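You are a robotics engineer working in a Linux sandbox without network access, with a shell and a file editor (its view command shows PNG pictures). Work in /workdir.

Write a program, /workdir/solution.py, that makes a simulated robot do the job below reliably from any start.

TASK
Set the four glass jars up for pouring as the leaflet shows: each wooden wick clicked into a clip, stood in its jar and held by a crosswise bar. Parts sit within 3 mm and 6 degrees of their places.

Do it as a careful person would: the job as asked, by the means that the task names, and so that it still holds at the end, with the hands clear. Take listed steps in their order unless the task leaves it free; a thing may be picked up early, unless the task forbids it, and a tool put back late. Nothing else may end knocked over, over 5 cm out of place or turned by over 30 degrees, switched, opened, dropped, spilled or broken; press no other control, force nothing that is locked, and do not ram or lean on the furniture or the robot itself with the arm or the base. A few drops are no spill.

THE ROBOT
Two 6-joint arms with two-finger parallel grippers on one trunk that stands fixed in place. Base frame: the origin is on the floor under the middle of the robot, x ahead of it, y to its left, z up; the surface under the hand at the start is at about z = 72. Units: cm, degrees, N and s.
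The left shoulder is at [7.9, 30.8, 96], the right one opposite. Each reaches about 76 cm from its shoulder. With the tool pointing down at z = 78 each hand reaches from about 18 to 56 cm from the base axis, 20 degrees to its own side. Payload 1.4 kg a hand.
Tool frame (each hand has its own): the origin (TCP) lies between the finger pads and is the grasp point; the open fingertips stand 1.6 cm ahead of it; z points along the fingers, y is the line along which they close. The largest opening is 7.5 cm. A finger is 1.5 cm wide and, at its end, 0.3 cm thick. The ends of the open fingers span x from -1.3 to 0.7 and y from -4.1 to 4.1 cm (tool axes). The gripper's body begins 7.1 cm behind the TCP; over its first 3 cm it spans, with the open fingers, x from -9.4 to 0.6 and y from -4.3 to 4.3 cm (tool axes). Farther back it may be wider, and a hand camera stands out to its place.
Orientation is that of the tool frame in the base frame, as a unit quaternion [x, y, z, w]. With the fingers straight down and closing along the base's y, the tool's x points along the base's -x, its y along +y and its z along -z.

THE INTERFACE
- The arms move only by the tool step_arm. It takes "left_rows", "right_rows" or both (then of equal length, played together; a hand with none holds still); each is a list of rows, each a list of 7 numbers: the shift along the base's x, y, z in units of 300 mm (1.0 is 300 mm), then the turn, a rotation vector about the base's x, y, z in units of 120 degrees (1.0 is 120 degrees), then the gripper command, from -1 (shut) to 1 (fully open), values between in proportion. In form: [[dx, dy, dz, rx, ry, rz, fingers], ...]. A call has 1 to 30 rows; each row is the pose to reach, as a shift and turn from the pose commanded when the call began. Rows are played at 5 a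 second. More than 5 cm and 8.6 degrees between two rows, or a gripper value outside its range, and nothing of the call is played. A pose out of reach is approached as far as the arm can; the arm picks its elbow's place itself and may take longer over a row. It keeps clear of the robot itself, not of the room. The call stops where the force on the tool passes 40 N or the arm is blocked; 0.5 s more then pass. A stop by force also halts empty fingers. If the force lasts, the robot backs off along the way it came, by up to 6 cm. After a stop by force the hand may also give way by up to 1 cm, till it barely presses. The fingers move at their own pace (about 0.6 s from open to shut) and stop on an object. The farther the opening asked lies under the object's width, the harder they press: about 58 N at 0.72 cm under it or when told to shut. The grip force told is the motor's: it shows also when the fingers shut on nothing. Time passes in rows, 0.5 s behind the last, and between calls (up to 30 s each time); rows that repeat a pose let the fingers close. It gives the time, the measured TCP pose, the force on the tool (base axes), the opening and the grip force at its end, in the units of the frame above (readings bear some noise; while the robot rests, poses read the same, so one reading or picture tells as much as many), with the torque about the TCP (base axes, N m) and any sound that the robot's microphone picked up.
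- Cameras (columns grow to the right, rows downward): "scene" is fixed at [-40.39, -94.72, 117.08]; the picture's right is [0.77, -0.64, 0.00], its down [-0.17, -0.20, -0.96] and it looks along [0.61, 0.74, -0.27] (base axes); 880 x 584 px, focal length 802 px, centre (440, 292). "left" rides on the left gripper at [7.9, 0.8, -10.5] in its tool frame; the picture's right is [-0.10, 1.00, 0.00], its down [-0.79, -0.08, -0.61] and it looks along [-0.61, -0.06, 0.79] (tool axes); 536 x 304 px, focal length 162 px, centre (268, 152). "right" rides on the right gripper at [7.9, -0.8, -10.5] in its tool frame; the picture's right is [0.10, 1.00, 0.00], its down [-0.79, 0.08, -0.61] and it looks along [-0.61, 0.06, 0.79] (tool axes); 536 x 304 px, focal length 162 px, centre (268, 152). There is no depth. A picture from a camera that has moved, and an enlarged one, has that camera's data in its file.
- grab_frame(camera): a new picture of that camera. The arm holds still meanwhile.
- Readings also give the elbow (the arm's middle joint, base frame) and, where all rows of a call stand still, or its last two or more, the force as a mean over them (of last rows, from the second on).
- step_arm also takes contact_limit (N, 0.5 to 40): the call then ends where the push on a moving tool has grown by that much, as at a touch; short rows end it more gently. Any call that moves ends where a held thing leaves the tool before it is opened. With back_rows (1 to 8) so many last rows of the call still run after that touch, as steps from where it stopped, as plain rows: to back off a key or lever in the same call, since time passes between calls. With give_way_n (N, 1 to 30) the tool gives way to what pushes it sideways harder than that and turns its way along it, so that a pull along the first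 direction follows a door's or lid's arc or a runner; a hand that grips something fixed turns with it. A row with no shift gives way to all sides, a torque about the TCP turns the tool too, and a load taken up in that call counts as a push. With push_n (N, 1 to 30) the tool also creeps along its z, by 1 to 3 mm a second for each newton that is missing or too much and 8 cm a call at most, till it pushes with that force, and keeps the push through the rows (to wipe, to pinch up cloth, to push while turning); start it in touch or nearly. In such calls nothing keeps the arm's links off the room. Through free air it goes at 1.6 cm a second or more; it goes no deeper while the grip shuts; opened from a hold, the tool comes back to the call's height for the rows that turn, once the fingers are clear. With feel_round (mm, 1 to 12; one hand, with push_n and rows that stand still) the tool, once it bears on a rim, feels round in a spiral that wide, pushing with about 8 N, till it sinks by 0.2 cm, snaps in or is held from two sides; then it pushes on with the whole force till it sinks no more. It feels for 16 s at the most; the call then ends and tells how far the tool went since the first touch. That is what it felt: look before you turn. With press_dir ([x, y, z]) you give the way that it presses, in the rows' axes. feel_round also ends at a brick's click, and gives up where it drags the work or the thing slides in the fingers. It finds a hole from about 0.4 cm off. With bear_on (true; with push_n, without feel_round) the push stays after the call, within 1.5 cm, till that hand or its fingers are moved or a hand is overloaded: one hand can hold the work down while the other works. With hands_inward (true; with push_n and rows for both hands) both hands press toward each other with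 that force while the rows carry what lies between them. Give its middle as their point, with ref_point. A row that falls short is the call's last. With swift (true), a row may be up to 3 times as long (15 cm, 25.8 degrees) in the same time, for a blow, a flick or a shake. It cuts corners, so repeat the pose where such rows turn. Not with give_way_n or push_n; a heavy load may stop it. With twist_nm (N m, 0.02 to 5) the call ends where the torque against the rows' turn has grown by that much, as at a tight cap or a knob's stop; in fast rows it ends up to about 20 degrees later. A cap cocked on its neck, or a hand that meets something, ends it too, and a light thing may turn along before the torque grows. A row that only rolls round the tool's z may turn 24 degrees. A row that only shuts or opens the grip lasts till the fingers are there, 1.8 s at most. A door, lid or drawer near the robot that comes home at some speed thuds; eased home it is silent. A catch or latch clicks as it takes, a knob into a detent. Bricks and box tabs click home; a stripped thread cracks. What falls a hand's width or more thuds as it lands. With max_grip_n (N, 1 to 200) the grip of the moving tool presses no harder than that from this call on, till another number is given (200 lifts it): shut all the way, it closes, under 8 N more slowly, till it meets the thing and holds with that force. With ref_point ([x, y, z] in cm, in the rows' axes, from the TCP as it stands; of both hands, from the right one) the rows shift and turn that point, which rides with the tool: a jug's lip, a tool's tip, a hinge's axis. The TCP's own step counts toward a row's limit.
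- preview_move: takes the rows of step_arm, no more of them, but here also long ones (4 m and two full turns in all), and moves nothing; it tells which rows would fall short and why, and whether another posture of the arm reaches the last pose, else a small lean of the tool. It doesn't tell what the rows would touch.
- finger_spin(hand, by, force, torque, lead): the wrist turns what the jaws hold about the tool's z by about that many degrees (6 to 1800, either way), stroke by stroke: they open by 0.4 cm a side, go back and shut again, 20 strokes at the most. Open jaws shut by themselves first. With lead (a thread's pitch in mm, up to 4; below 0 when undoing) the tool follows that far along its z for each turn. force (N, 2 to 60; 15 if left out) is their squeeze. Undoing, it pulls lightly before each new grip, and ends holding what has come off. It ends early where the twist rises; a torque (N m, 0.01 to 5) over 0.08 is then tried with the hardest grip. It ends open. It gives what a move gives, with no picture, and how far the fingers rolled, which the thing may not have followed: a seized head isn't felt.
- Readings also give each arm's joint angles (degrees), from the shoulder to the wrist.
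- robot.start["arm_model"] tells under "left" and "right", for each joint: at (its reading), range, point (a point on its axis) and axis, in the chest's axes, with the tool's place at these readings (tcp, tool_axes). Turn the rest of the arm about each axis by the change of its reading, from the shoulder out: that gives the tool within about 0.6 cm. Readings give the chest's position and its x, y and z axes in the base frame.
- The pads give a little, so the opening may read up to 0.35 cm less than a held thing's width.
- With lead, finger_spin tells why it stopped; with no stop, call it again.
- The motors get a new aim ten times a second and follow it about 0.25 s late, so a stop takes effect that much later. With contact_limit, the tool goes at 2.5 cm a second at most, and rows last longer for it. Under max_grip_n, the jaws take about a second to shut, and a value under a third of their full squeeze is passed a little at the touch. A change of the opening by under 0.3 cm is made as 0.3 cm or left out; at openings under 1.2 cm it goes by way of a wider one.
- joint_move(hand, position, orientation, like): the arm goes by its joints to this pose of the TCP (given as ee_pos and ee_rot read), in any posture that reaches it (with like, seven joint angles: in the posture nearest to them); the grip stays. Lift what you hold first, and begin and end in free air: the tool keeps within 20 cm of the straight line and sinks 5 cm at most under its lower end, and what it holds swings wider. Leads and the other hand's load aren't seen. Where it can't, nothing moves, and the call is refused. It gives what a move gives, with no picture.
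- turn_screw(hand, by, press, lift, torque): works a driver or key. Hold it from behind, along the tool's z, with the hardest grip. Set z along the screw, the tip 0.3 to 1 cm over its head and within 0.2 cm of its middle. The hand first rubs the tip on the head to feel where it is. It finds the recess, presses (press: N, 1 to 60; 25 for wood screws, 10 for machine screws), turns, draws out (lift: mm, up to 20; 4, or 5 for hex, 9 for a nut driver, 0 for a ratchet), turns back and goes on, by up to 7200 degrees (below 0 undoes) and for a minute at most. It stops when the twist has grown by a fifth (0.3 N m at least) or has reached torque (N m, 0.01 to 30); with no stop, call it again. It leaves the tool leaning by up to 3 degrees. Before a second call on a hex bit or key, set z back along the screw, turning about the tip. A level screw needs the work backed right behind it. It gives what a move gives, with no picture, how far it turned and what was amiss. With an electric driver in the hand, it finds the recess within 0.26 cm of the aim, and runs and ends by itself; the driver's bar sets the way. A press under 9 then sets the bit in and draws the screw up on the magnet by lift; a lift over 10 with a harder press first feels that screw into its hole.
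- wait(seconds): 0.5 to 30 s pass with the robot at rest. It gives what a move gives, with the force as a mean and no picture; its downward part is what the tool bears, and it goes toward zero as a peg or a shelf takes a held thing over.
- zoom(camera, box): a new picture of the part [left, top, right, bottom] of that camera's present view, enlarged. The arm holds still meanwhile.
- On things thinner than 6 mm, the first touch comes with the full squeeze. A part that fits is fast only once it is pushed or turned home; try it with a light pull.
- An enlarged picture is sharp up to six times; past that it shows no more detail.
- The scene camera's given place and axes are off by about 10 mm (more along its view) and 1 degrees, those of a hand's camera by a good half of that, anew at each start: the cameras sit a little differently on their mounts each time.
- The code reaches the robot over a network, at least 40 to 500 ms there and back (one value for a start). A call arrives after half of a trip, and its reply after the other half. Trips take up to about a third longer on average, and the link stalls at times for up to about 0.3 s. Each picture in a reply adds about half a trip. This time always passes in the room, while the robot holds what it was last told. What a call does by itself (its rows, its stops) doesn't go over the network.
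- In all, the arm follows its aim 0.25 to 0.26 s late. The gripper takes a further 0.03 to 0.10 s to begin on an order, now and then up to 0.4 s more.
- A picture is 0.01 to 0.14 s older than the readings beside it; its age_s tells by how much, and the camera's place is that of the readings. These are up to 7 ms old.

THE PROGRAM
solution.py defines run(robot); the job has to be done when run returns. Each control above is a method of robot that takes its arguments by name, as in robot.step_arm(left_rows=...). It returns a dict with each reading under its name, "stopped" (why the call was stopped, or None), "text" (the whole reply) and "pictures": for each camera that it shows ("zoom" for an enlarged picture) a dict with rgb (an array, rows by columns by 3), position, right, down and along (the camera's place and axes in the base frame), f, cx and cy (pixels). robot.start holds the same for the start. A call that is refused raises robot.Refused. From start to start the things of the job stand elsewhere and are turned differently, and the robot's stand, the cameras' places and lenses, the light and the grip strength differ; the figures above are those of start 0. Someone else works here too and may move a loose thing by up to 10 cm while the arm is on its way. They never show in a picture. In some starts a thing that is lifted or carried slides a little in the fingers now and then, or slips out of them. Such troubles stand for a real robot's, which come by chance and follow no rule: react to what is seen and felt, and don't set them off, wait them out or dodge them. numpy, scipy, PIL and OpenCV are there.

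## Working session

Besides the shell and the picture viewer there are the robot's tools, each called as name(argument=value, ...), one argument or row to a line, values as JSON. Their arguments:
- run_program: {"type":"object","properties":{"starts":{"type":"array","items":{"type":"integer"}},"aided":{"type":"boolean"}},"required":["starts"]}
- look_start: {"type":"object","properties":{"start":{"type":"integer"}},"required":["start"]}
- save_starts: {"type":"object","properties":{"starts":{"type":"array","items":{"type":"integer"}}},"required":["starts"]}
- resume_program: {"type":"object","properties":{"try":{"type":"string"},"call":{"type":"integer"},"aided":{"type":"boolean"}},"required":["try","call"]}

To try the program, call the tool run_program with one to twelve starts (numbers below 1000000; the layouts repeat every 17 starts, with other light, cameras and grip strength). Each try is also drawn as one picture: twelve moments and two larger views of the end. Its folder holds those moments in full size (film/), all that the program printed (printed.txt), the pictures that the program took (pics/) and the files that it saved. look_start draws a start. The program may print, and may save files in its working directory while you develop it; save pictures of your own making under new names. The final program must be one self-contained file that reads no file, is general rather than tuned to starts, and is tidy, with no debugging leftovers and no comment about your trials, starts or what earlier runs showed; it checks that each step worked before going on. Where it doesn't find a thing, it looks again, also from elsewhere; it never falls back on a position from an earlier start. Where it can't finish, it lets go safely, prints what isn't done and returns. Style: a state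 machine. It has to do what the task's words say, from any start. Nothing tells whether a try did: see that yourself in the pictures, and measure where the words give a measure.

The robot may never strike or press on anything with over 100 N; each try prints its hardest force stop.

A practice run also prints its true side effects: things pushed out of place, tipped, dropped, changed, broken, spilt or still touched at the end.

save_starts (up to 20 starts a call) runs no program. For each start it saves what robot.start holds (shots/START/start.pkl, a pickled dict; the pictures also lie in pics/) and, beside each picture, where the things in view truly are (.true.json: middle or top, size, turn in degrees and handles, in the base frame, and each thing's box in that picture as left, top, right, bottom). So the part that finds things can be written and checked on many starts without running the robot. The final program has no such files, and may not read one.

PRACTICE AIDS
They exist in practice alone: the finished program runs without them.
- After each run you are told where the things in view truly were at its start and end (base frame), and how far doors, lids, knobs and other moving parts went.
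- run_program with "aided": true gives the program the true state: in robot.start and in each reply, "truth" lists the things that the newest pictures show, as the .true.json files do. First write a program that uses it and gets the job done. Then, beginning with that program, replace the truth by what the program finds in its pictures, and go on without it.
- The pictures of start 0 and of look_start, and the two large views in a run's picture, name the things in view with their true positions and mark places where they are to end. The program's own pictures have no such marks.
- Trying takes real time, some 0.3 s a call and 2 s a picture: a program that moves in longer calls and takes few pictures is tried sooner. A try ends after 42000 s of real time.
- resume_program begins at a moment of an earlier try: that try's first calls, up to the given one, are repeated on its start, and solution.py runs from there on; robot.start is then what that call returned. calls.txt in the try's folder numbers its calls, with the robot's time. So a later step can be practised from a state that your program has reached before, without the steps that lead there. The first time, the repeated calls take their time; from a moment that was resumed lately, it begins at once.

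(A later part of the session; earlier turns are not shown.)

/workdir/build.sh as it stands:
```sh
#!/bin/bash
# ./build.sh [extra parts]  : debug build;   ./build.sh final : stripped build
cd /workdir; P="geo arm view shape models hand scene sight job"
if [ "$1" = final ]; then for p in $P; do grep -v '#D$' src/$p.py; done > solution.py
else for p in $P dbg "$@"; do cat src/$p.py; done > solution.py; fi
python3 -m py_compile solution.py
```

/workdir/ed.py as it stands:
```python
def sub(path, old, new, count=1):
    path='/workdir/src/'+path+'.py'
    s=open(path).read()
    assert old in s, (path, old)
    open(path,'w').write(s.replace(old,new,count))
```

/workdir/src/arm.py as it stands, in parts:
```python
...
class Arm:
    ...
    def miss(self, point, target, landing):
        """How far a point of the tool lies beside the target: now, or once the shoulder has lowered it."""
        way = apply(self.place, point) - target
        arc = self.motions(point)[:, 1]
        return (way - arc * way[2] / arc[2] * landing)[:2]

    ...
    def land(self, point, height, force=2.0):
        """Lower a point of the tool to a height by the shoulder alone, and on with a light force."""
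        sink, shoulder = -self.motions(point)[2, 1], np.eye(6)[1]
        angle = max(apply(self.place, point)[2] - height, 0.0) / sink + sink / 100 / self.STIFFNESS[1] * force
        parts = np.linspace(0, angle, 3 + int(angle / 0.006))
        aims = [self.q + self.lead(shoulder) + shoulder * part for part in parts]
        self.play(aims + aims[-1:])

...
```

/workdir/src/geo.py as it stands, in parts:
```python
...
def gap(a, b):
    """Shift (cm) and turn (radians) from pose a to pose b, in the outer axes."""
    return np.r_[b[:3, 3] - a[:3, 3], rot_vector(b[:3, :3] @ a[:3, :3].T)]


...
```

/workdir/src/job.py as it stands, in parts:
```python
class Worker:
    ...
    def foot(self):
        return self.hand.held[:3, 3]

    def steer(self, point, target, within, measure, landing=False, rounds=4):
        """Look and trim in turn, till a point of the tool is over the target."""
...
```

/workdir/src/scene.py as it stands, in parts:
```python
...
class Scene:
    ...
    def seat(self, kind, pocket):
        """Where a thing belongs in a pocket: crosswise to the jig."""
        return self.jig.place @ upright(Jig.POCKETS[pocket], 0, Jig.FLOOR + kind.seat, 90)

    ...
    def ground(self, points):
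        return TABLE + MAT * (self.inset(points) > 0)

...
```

```bash
cd /workdir && cat src/scene.py src/sight.py
```

```text
@dataclass(eq=False)
class Thing:
    kind: Kind
    place: np.ndarray
    pocket: int = None                          # the pocket at which it has been put
    done: bool = False                          # it was seen to sit there as it should
    tried: list = field(default_factory=list)   # the grasps with which something went wrong

    @property
    def corners(self):
        return apply(self.place, self.kind.shape.corners)

    @property
    def middle(self):
        return apply(self.place, self.kind.bulk[3] / 2 * Z)

    @property
    def fallen(self):
        return tilt(self.place) > 45

    def hover(self, grasp):
        """The pose of the tool from which it comes down to a grasp."""
        way = Z if self.fallen else self.place[:3, 2]
        return pose(None, way * self.kind.hover) @ self.place @ grasp.tool


def distances(points, place, bulk):
    """How far points lie from a box with rounded upright edges."""
    length, width, rounding, height = bulk
    local = apply(inverse(place), points)
    beside = np.linalg.norm(np.maximum(np.abs(local[..., :2]) - (length, width), 0), axis=-1) - rounding
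    return np.hypot(np.maximum(beside, 0), np.maximum(np.abs(local[..., 2] - height / 2) - height / 2, 0))


def hull_points(kind):
    """Points all round a thing, in its own frame."""
    length, width, rounding, height = kind.bulk
    ring = circle(0, 0, 0, 1, 12)[0]
    ring = ring * rounding + np.clip(ring * 1.5, -1, 1) * (length, width, 0)
    return np.vstack([ring + z * Z for z in np.linspace(0, height, 2 + int(height / 2.5))])


class Scene:
    """What is known of the things on the table."""
    TRUNK = shift(0, 0, 60), (17.8, 60, 0, 27.5)

    def __init__(self):
        self.kit, self.jig = None, None
        self.things, self.lost = [], []
        self.stands = []    # where jars stood on the tray
        self.blocked = []   # spots at which nothing could be set down
        self.voids = []     # points at which a close look did not bear a thing out

    def missing(self, kind):
        """How many things of a kind are not known to lie anywhere."""
        if kind is STALK:
            return min(self.missing(WICK), self.missing(CLIP))
        return 4 - sum(thing.kind is kind or thing.kind is STALK and kind in (WICK, CLIP) for thing in self.things)

    def enter(self, kind, place):
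        """A thing is seen at this pose. Gives it as it is known, or None if another thing takes up that room."""
        new = Thing(kind, place)
        for thing in self.things + self.lost:
            if distances(new.middle, thing.place, thing.kind.bulk) < 0.5:
                if thing.kind is kind:
                    new = thing
                    break
                if thing in self.things and (thing.kind is not JAR or thing.pocket is None):
                    return None
        if not new.done:
            new.place, new.pocket = place, self.pocket_at(place[:3, 3])
        if new not in self.things:
            self.things.append(new)
        self.lost = [thing for thing in self.lost if thing is not new]
        return new

    def loose(self, kind):
        return [thing for thing in self.things if thing.kind is kind and not thing.done]

    def at_pocket(self, kind, pocket):
        return next((thing for thing in self.things if thing.kind is kind and thing.pocket == pocket), None)

    def inserts(self, pocket):
        """The wick and the bar that have been put at a pocket."""
        return [thing for thing in self.things if thing.pocket == pocket and thing.kind in (STALK, BAR)]

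    def seated(self, kind, pocket):
        return any(thing.kind is kind and thing.pocket == pocket and thing.done for thing in self.things)

    def ready_clips(self):
        return [clip for clip in self.loose(CLIP) if tilt(clip.place) < 4 and len(clip.tried) < 2]

    def racked(self, thing):
        return thing.kind is WICK and distances(apply(thing.place, Z), self.kit.place, KIT.bulk) == 0

    def seat(self, kind, pocket):
        """Where a thing belongs in a pocket: crosswise to the jig."""
        return self.jig.place @ upright(Jig.POCKETS[pocket], 0, Jig.FLOOR + kind.seat, 90)

    def pocket_at(self, point):
        """The pocket that a point lies over, or None."""
        return next((k for k in range(4) if apart(self.seat(JAR, k), pose(None, point)) < Jar.RADIUS), None)

    def floor(self, kind, point):
        """The height at which a thing stands at a point."""
        pocket = self.pocket_at(point)
        if pocket is not None:
            return self.seat(STALK if kind is CLIP else kind, pocket)[2, 3]
        return TABLE + Jig.TOP if self.beside_jig(point) == 0 else self.ground(point)

    def homes(self, kind):
        """The places off the table where a thing that is missed may yet stand."""
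        if kind is WICK:
            return [self.kit.place @ shift(0, y, MAT) for y in Kit.SLOTS]
        return [self.seat(kind, k) for k in range(4) if kind is not CLIP and not self.at_pocket(kind, k)]

    def inset(self, points):
        """How far inside the mat's rim points lie."""
        x, y, _ = apply(inverse(self.kit.place), points).T
        return np.minimum(np.minimum(x - Kit.NEAR, Kit.FAR - x), Kit.SIDE - np.abs(y))

    def ground(self, points):
        return TABLE + MAT * (self.inset(points) > 0)

    def beside_jig(self, point):
        """How far a point lies beside the jig."""
        return float(distances(np.r_[point[:2], TABLE], self.jig.place, JIG.bulk))

    def toward_tray(self, points):
        """How far points lie inside the tray's end of the table."""
        return apply(inverse(self.kit.place), points)[..., 1] - 48

    def bases(self, point):
        """The jig and the mat, the nearer one first."""
        return (self.kit, self.jig) if -self.inset(point) < self.beside_jig(point) else (self.jig, self.kit)

    def move_base(self, base, place):
        """The jig or the mat has been moved, with all that stands on it."""
        change = place @ inverse(base.place)
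        for thing in self.things:
            if thing.pocket is not None if base is self.jig else self.inset(thing.middle) > 0:
                thing.place = change @ thing.place
        base.place = place

    def clearance(self, points, skip=()):
        """How near points come to what stands on the table, to the leaflet behind the rack or to the robot's trunk."""
        boxes = [(thing.place, thing.kind.bulk) for thing in self.things + [self.kit, self.jig] if thing not in skip]
        boxes += [(self.kit.place @ pose(turn(Y, 15), (6, 9, 0)), (2, 24, 0, 34)), self.TRUNK]
        return min(distances(points, place, bulk).min() for place, bulk in boxes)


class Planner:
    """Weighs the ways to take and to put a thing: which hand, turned how, leaning how far."""
    RELAY = 3.0

    def __init__(self, scene, hands):
        self.scene, self.hands = scene, hands

    def effort(self, hand, place, opening, rise, skip):
        """The cost of working at this pose of the tool and coming down to it by rise."""
        points = apply(place, hand_points(opening))
        if hand.stretch(place) > 54 or np.min(points[:, 2] - self.scene.ground(points)) < 0:
            return math.inf
        room = min(self.scene.clearance(points + z * Z, skip) for z in (0, rise / 2, rise))
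        if room < 0.15:
            return math.inf
        blind = max(Scene.TRUNK[1][0] - (place @ hand.mount)[0, 3], 0)
        cost = hand.strain(raised(place, rise)) + 2 * max(1.2 - room, 0) ** 2 + 0.3 * blind
        return cost if math.isinf(cost) else (cost + hand.strain(place)) / 2

    def grasps(self, hand, thing):
        """(cost, grasp) for each way to take a thing."""
        kind, options = thing.kind, []
        for grasp in kind.grasps:
            place = thing.place @ grasp.tool
            limit = 50 if kind is JAR and not thing.fallen else 125
            if thing.fallen == grasp.makeshift and place[2, 2] < -0.5 and hand.aside(place) < limit:
                options.append((grasp.cost + self.effort(hand, place, grasp.opening, kind.hover, [thing]), grasp))
        return sorted((option for option in options if option[0] < math.inf), key=lambda option: option[0])

    @staticmethod
    def releases(kind, grasp, target):
        """The poses in which a thing can be let go so that it takes up the same room."""
        return [target @ pose(turn(Z, yaw)) @ grasp.release for yaw in ((0, 180) if grasp.lays else kind.turns)]

    def putting(self, hand, kind, grasp, target, rise, skip):
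        """(cost, target as turned) for the best way to put a thing there."""
        options = [(math.inf, target)]
        for place in self.releases(kind, grasp, target):
            aside = hand.aside(place @ grasp.tool)
            if aside < (70 if kind is JAR and not grasp.makeshift else 125):
                effort = self.effort(hand, place @ grasp.tool, grasp.width + 1, rise, skip)
                options.append((effort + (aside / 200) ** 2, place))
        return min(options, key=lambda option: option[0])

    def seating(self, hand, thing, grasp, pocket):
        """(cost, seat as turned) for putting a thing in its place at a pocket."""
        kind = STALK if thing.kind is WICK else thing.kind
        if kind is CLIP or grasp.makeshift:
            return math.inf, None
        skip = [thing] + [other for other in self.scene.things if other.pocket == pocket]
        return self.putting(hand, kind, grasp, self.scene.seat(kind, pocket), kind.approach, skip)

    def clicking(self, hand, wick, grasp, clips):
        """(cost, pose of the clip as turned, clip) for the best clip to click a wick into."""
        options = [(math.inf, None, None)]
        for clip in clips:
            cost, place = self.putting(hand, WICK, grasp, clip.place, 3.0, [wick, clip])
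            cost += len(clip.tried) + hand.aside(place @ grasp.tool) / 120 + apart(place, self.scene.jig.place) / 20
            options.append((cost, place, clip))
        return min(options, key=lambda option: option[0])

    @lru_cache(maxsize=None)
    def righting(self, hand, kind, grasp):
        """The cost of setting a fallen thing up again by this grasp, where there is room."""
        places = [upright(36, 0.45 * hand.shoulder[1], TABLE + MAT, yaw) for yaw in self.yaws(kind, grasp)]
        skip = self.scene.things + [self.scene.kit, self.scene.jig]
        cost = min(self.putting(hand, kind, grasp, place, 2.5, skip)[0] for place in places)
        return cost + 2 * self.RELAY * grasp.lays

    def fetching(self, things, pocket):
        """(cost, hand, thing, grasp) for the best way to get one of the things on its way to a pocket."""
        choice = (math.inf, None, None, None)
        for thing in things:
            extra = len(thing.tried) + apart(thing.place, self.scene.seat(JAR, pocket)) / 25
            for hand in self.hands:
                for cost, grasp in self.grasps(hand, thing):
                    cost += extra + 2 * thing.tried.count(grasp)
                    if cost < choice[0] and thing.fallen:
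                        cost += self.righting(hand, thing.kind, grasp)
                    elif cost < choice[0] and thing.kind is WICK:
                        cost += self.clicking(hand, thing, grasp, self.scene.ready_clips())[0]
                    if cost < choice[0]:
                        cost += min(self.seating(hand, thing, grasp, pocket)[0], self.RELAY)
                    if cost < choice[0]:
                        choice = (cost, hand, thing, grasp)
        return choice

    @staticmethod
    def yaws(kind, grasp):
        """The ways in which a spot may be turned."""
        return (0,) if kind is JAR and not grasp.lays else range(0, 180, 30)

    def spots(self, thing, grasp):
        """(cost, pose) of free and level places for a thing: on the mat, on the table to its left, or on the tray."""
        scene, kind, least = self.scene, thing.kind, 1.1 if thing.kind in (BAR, JAR) else 0.9
        outline = np.unique((apply(grasp.rest, [*hull_points(kind), np.zeros(3)]) * (1, 1, 0)).round(2), axis=0)
        places = [(2.0 * grasp.makeshift, place) for place in scene.stands if kind is JAR and not grasp.lays]
        for x, y in np.mgrid[Kit.NEAR:-4:1.5, -8:47:1.5].reshape(2, -1).T:
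            for local in (upright(x, y, 0, yaw) for yaw in self.yaws(kind, grasp)):
                points = apply(scene.kit.place @ local, outline)
                inset, front = scene.inset(points), apply(local, outline)[:, 0].min()
                on_mat = inset.min() > (1.8 if kind is CLIP else 0.5)
                on_table = inset.max() < -0.9 and front > Kit.NEAR - 1.5 and scene.toward_tray(points).max() < 0
                if on_mat or on_table and kind is not CLIP:
                    places.append((0.3 * on_table, raised(scene.kit.place @ local, MAT * on_mat)))
        for cost, place in places:
            room = scene.clearance(apply(place, outline), [thing])
            if room > least and all(apart(place, other) > 2.5 for other in scene.blocked):
                yield cost + 0.5 * max(least + 1.6 - room, 0), place

    def onward(self, hand, thing, pocket):
        """The cost of a hand's next step with a thing that has been set down."""
        if thing.kind is CLIP:
            return min(self.clicking(hand, None, grasp, [thing])[0] + grasp.cost for grasp in WICK.grasps[1:5])
        options = self.grasps(hand, thing)
        if thing.fallen:
            return min([cost + self.righting(hand, thing.kind, grasp) for cost, grasp in options] + [50])
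        return min([cost + min(self.seating(hand, thing, grasp, pocket)[0], 8) for cost, grasp in options[:3]] + [50])

    def relaying(self, hand, thing, grasp, pocket):
        """(cost, pose) for the best place to set a thing down so that its next step is easy."""
        kind = thing.kind
        goal = self.scene.kit.place if kind is CLIP else self.scene.seat(JAR, pocket)
        nearest = min(self.hands, key=lambda other: np.linalg.norm(goal[:3, 3] - other.shoulder))
        other = next(other for other in self.hands if other is not hand)
        taker = hand if grasp.lays else nearest if kind is CLIP or grasp.makeshift else other
        takes = [grasp.rest @ way.tool for way in (WICK if kind is CLIP else kind).grasps
                 if way.makeshift == grasp.lays and not way.lays and way.cost < 0.3]

        def guess(spot):
            put = min(hand.stretch(place @ grasp.tool) for place in self.releases(kind, grasp, spot[1]))
            take = min(taker.stretch(spot[1] @ take) for take in takes if take[2, 2] < 0)
            return spot[0] + (max(put - 47, 0) ** 2 + max(take - 47, 0) ** 2) / 10

        choice = (math.inf, None)
        for rank, (cost, spot) in enumerate(sorted(self.spots(thing, grasp), key=guess)):
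            if rank > 15 and choice[0] < self.RELAY or rank > 150 and choice[0] < 50:
                break
            effort, place = self.putting(hand, kind, grasp, spot, 2.5, [thing])
            if cost + effort < choice[0]:
< truncated lines 294-329 >
..., 0.7)
        for fit in fits if kind is KIT else ():
            grid = np.mgrid[Kit.NEAR + 1:-2:1.0, 1 - Kit.SIDE:Kit.SIDE:1.0, MAT:1].reshape(3, -1).T
            pixels = view.project(apply(fit.place, grid))
            blue = view.warmth(pixels[view.shows(pixels)]) < 0
            fit.score *= min(1.0, 0.35 + blue.sum() / max(len(blue), 100))
        fit = best(fits)
        show('discover', view, (shape, fit.place))  #D
        note('discover', kind.name, fit.score, fit.count, pz(fit.place), np.sort([f.score for f in fits])[-4:])  #D
        if 0.42 < fit.score < 0.64:
            view = self.look(hand, apply(fit.place, shape.corners), 3)
            fit = locate(view, shape, upright(*fit.place[:2, 3], TABLE, heading(fit.place)), spread, 3, (-4, 0, 4))
            show('discover', view, (shape, fit.place)); note('discover close', fit.score, pz(fit.place))  #D
        return hand.level(fit.place, TABLE) if fit.score > 0.58 and tilt(fit.place) < 9 else None

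    def anchor(self, hand, base, half=0.0):
        """Mend the hand's pose by the jig or the mat. False if too little of it is seen.

        Both have a repeating pattern, so a fit must be the better the farther it would move the hand.
        """
        def mended(fit):
            return base.place @ inverse(fit.place) @ hand.place

        def worth(fit):
            step = gap(hand.place, mended(fit))
            likely = apart(hand.told, mended(fit)) < 4.5 and np.linalg.norm(step[3:]) < 0.14
            return likely * fit.score - 0.04 * max(np.linalg.norm(step[:3]) - 1, 0)

        fronts = [thing.corners for thing in self.scene.things
                  if thing.pocket is not None and (thing.kind is BAR or base.kind is KIT)]
        view, shape = self.look(hand, base.corners, 1.5, fronts), self.shape_of(base.kind, base.place)
        fits = [locate(view, shape, base.place, base.kind.spread, wide, (-4, 0, 4)) for wide in {0.0, half}]
        if max(map(worth, fits)) < 0.6:
            fits += candidates(view, shape, base.place, base.kind.spread, 4.0, (-6, -3, 0, 3, 6), 8, 0.4)
        fit = max(fits, key=worth)
        show('anchor', view, (shape, fit.place))  #D
        note('anchor', hand.side, base.kind.name, fit.score, fit.count, deg(gap(hand.place, mended(fit))), 'fix', deg(np.r_[hand.offset, hand.twist]))  #D
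        if worth(fit) < 0.5:
            return False
        hand.mend(mended(fit))
        return True

    def orient(self, hand, point, half=0.0):
        """Mend the hand's pose by what lies nearer to a point, the jig or the mat, or else by the other."""
        return any(self.anchor(hand, base, half) for base in self.scene.bases(point))

    def tie(self, hand, other, post):
        """The hand knows the mat; the other hand has found the jig from the point post. Make the two agree.

        A hand's place is read well, but not its turn, so the line between the two hands tells how all is turned.
        """
        scene, view = self.scene, self.look(hand)
        fit = locate(view, JIG.shape, scene.jig.place, JIG.spread, 5.0, range(-9, 10, 3), 6)
        flat = upright(*fit.place[:2, 3], TABLE, heading(fit.place))
        show('tie', view, (JIG.shape, fit.place)); note('tie', fit.score, deg(gap(scene.jig.place, fit.place)))  #D
        if fit.score > 0.6:
            place = track([view], JIG.shape, flat, (2, 2, 0.02, 0.05, 0.05, 3), (6, 3, 2), fit.place).place
            agree = scene.jig.place @ inverse(upright(*place[:2, 3], TABLE, heading(place)))
            seen, read = (between(post, point) for point in (apply(agree, hand.place[:3, 3]), hand.told[:3, 3]))
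            swing = read @ inverse(seen)
            note('swing', pz(swing), 'left over', gap(swing @ agree @ hand.place, hand.told)[:3])  #D
            for who, base, change in ((other, scene.jig, swing), (hand, scene.kit, swing @ agree)):
                who.mend(change @ who.place)
                scene.move_base(base, change @ base.place)

    def rest(self, view, kind, fit):
        """Try whether a thing that fits badly lies in another way: flat, leaning or on its side."""
        thing, least = Thing(kind, fit.place), max(fit.score + 0.06, 0.6)
        flat = upright(0, 0, max(self.scene.floor(kind, thing.middle) - MAT / 2, TABLE + MAT / 2), heading(fit.place))
        rests = [] if thing.fallen and kind is not BAR else [np.eye(4)] * (tilt(fit.place) > 4) + kind.slants
        rests += kind.falls if thing.fallen or kind is BAR else []
        spread = np.maximum(kind.spread, (0, 0, 0.5, 5, 5, 0))
        for rest in rests if fit.score < 0.7 else ():
            for yaw in (0, 180):
                guess = Thing(kind, flat @ pose(turn(Z, yaw)) @ rest)
                place = shift(*(thing.middle - guess.middle)[:2], 0) @ guess.place
                other = best(candidates(view, kind.shape, place, spread, 1.1 + kind.bulk[3] / 10, (-8, 0, 8), 2))
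                if other.score > least:
                    fit, least = other, other.score
        return fit

    def flatten(self, view, kind, shape, fit):
        """A small thing's tilt and distance show poorly: have it stand flat if that fits as well."""
        height = self.scene.floor(kind, fit.place[:3, 3])
        if kind is JAR or tilt(fit.place) > (18 if kind is BAR else 8) or abs(fit.place[2, 3] - height) > 0.6:
            return fit
        flat = upright(*fit.place[:2, 3], height, heading(fit.place))
        level = track([view], shape, flat, (1, 1, 0.02, 0.5, 0.5, 5), (4, 2, 2), fit.place)
        note('  flatten', fit.score, level.score, pz(fit.place), pz(level.place))  #D
        return Fit(level.place, max(level.score, fit.score)) if level.score > fit.score - 0.05 else fit

    def find(self, hand, thing, half=0.4, least=GOOD):
        """See a thing again, within half of where it was. False if it is not there."""
        kind, view = thing.kind, self.look(hand, thing.corners, 0.5 + half)
        shape = self.shape_of(kind, thing.place)
        fit = locate(view, shape, thing.place, kind.spread, half, (0,) if kind is JAR else (-5, 0, 5))
        fit = self.flatten(view, kind, shape, self.rest(view, kind, fit) if half > 1 else fit)
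        show('find ' + kind.name, view, (shape, fit.place))  #D
        note('find', kind.name, fit.score, fit.count, deg(gap(thing.place, fit.place)), 'at', pz(fit.place))  #D
        if fit.score > least:
            thing.place = fit.place
        return fit.score > least

    def fit_load(self, hand, place, square):
        """Fit the load near a pose, and if that fits badly, as slid from the pose square."""
        kind = hand.load.kind
        corners, edge_on = apply(place, kind.shape.corners), kind in (WICK, STALK)
        view, shape = hand.look(np.vstack([corners, corners - Z]), 1.0), self.shape_of(kind, place)
        spread = (0.15, 0.1, 0.15, 0.7, 1.0, 0.7) if edge_on else (0.4, 0.15, 0.4, 1.5, 3, 1.5)
        fit = track([view], shape, square, spread, (10, 6, 3, 2), place, hand.place)
        if fit.score < 0.62 and kind is not WICK:
            slides = [shift(x, 0, z) for x in (-0.5, 0.5) for z in (-0.5, 0, 0.5, 1)]
            slides += [pose(turn(Y, angle)) for angle in (-12, -8, -4, 4, 8, 12)]
            guesses = [raised(square, -drop) for drop in (-0.5, 0.5, 1, 1.5, 2, 2.5)]
            guesses += [] if edge_on else [hand.place @ slide @ inverse(hand.place) @ square for slide in slides]
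            other = best(track([view], shape, guess, spread, (10, 6, 3, 2), None, hand.place) for guess in guesses)
            fit = other if other.score > fit.score + 0.05 else fit
        show('load', view, (shape, fit.place))  #D
        return fit

    def see_load(self, hand):
        """See how the load sits in the fingers. A jar may have slid far and swung round. False if it is not seen."""
        kind, square = hand.load.kind, hand.place @ hand.squared()
        fit = self.fit_load(hand, hand.carried, square)
        if fit.score < 0.55 and kind is JAR:
            view, tips, spread = hand.look(), hand.place @ shift(0, 0, 0.8), (1, 0.15, 1, 1.5, 8, 1.5)
            guesses = [tips @ pose(turn(Y, angle)) @ inverse(tips) @ raised(square, -drop)
                       for angle in range(-80, 81, 8) for drop in range(-2, 5)]
            rough = best(track([view], kind.shape, guess, spread, (12, 6, 3, 2), None, hand.place) for guess in guesses)
            show('load wide', view, (kind.shape, rough.place)); note('load wide', fit.score, rough.score)  #D
            fit = best([fit, self.fit_load(hand, rough.place, rough.place)])
        note('load', kind.name, fit.score, fit.count, deg(gap(hand.carried, fit.place)), 'in hand', deg(gap(inverse(hand.grasp.tool), inverse(hand.place) @ fit.place)), 'width', hand.width)  #D
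        seen = fit.score > (0.5 if kind is JAR else 0.45)
        if seen:
            hand.held = inverse(hand.place) @ fit.place
        return seen

    def see_tip(self, hand):
        """See by where the wood ends whether the held wick has slid. Against other wood that does not show."""
        zs, view = np.arange(4.0, -2.6, -0.03), hand.look(apply(hand.carried, [4 * Z, -2.6 * Z]), 1.0)
        edge = Wick.HALF * np.sign(apply(inverse(hand.carried), view.eye[:3, 3])[0])
        grid = np.stack(np.broadcast_arrays(edge, np.array([-0.3, 0.3, -0.07, 0, 0.07]), zs[:, None]), -1)
        pixels = view.project(apply(hand.carried, grid))
        behind, middle = (part.max(1) for part in np.split(view.warmth(pixels), [2], 1))
        wood = np.median(middle[:60])
        votes = np.sign(middle - (behind + wood) / 2 + 0.08) * (view.shows(pixels).all(1) & (behind < wood - 0.25))
        end = 1 + np.cumsum(votes).argmax()
        show('tip', view, (WICK.shape, hand.carried)); note('tip', zs[end - 1], votes[:end][-15:].sum(), votes[end:][:15].sum())  #D
        if votes[:end][-15:].sum() > 12 and votes[end:][:15].sum() < -12 and abs(zs[end]) > 0.45:
            hand.correct(zs[end] * Z)

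    def wick_in(self, clip):
        """How far the wick in a clip's slit lies off its middle, by where the wood ends. None if that is not seen."""
        view, xs = self.latest, np.arange(0.2, 1.05, 0.01)
        side = np.sign(apply(inverse(clip.place), view.eye[:3, 3])[0])
        grid = np.stack(np.broadcast_arrays(side * xs[:, None], np.linspace(-0.04, 0.04, 5), Clip.REST), -1)
        brown = sample(view.soft(0.8), view.project(apply(clip.place, grid))).mean(1) @ (1, 0, -2)
        drops = np.convolve(brown, np.sign(np.arange(-5, 6)) / 5, "valid")
        return side * (xs[5 + drops.argmax()] - 0.63) if drops.max() > 0.2 else None

    def clip_on(self, hand):
        """How well a clip is seen on the foot of the held wick."""
        view = hand.look(apply(hand.carried, CLIP.shape.corners), 1.0)
        fit = best([track([view], CLIP.shape, hand.carried @ shift(x, 0, z), (0.2, 0.2, 0.2, 2, 2, 2), (8, 4, 2))
                    for x in (-0.25, 0, 0.25) for z in (-0.3, 0, 0.2)])
        show('clip on', view, (CLIP.shape, fit.place)); note('clip on', hand.load.kind.name, fit.score, deg(gap(hand.carried, fit.place)))  #D
        return fit.score

    def survey(self, hand, centre):
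        """(picture, middle, half size) for each quarter of the table round a point, and for the whole."""
        parts = [(centre + (x, y, 0), (7, 10)) for x in (-6, 6) for y in (-9, 9)] + [(centre, (14, 20))]
        shots = [(self.look(hand, middle + rectangle(-x, x, -y, y, 0), 2.8), middle, (x, y))
                 for middle, (x, y) in parts]
        for shot in shots:  #D
            show('survey', shot[0])  #D
        note('survey centre', centre)  #D
        return shots

    def doubt(self, kind, place):
        """How much better than otherwise a fit must be, because a thing is unlikely to lie so."""
        scene, thing = self.scene, Thing(kind, place)
        afloat = abs(thing.corners[:, 2].min() - scene.floor(kind, thing.middle)) > 1.6
        outside = not Kit.NEAR - 3 < apply(inverse(scene.kit.place), thing.middle)[0] < (12 if kind is JAR else 4)
        return 0.06 * (afloat + 2 * outside + sum(np.linalg.norm(thing.middle - void) < 1.5 for void in scene.voids))

    def spot(self, shots, kind, rest):
        """Fits of things of one kind that lie in one way; rest is their pose on the ground."""
        rough, fits, views, shape = [], [], [shot[0] for shot in shots], kind.shape
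        yaws = range(0, 360 if tilt(rest) > 45 else 1 if kind is JAR else 180, kind.step)
        for view, middle, half in shots:
            guess = upright(*middle[:2], TABLE + MAT / 2, 0) @ rest
            cell = 1.2 * max(shape.cell, 1.2 / float(view.scale(apply(guess, shape.middle))))
            rough += sweep(view, shape, guess, half, yaws, cell, 8)
        for start in sorted(rough, key=lambda fit: -fit.score)[:24]:
            middle, corners = apply(start.place, shape.middle), apply(start.place, shape.corners)
            if any(np.linalg.norm(middle - apply(f.place, shape.middle)) < 2 and f.score > 0.68 for f in fits):
                continue
            view = max(views, key=lambda v: v.shows(v.project(corners)).mean() + v.f / 1e4)
            fit = track([view], shape, start.place, kind.spread, (7, 4, 2))
            fit = polish(view, shape, fit, start.place, kind.spread)
            if fit.score > 0.4:
                fits.append(self.flatten(view, kind, shape, self.rest(view, kind, fit)))
        fits = [fit for fit in fits if fit.score > 0.56 + self.doubt(kind, fit.place)]
        return sorted(fits, key=lambda fit: -fit.score)

    def scan(self, hand, centre, kinds):
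        """Enter all things of these kinds that lie round a point."""
        scene, shots = self.scene, self.survey(hand, centre)
        for kind in kinds:
            seen = []
            for rest in [np.eye(4), *kind.falls]:
                for fit in self.spot(shots, kind, rest):
                    middle = Thing(kind, fit.place).middle
                    if len(seen) < 4 and all(distances(middle, thing.place, kind.bulk) > 0.5 for thing in seen):
                        seen += filter(None, [scene.enter(kind, fit.place)])
                        note('scan', kind.name, fit.score, pz(fit.place))  #D
                if scene.missing(kind) <= 0:
                    break
            unseen = sorted(set(scene.loose(kind)) - set(seen), key=lambda t: np.linalg.norm(t.middle - centre))
            for thing in unseen[:max(-scene.missing(kind), 0)]:
                scene.things.remove(thing)
            show('scan', shots[4][0], *[(kind.shape, t.place) for t in seen])  #D

    def visit_homes(self, hand, centre, kind):
        """Look for a missing thing in the rack or at the pockets near a point."""
        for place in self.scene.homes(kind):
            thing = Thing(kind, place)
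            if self.scene.missing(kind) > 0 and apart(place, pose(None, centre)) < 14:
                if self.find(hand, thing, 1.2, 0.62):
                    self.scene.enter(kind, thing.place)
```

```bash
cd /workdir && python3 - <<'EOF'
from ed import sub
sub('job','''        hand = self.hand
        for attempt in range(5):
            self.steer(self.foot, lambda: seat[:3, 3], 0.7 * within, measure, True, 2)
            hand.land(self.foot(), seat[2, 3])
''','''        hand, drift = self.hand, np.zeros(3)
        for attempt in range(5):
            self.steer(self.foot, lambda: seat[:3, 3] - drift, 0.7 * within, measure, True, 2)
            expected = hand.miss(self.foot(), seat[:3, 3], True)
            hand.land(self.foot(), seat[2, 3])
''')
sub('job','''                return False
            hand.ground(seat[2, 3])
''','''                return False
            if attempt:
                drift[:2] = 0.7 * (gap(seat, hand.carried)[:2] - expected)
            hand.ground(seat[2, 3])
''')
EOF
sed -n 1,148p src/geo.py | grep -n "def gap" -A6; ./build.sh && echo ok
```

```text
54:def gap(a, b):
55-    """Shift (cm) and turn (radians) from pose a to pose b, in the outer axes."""
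56-    return np.r_[b[:3, 3] - a[:3, 3], rot_vector(b[:3, :3] @ a[:3, :3].T)]
57-
58-
59-def moved(t, step):
60-    return pose(rot(step[3:]) @ t[:3, :3], t[:3, 3] + step[:3])
ok
```

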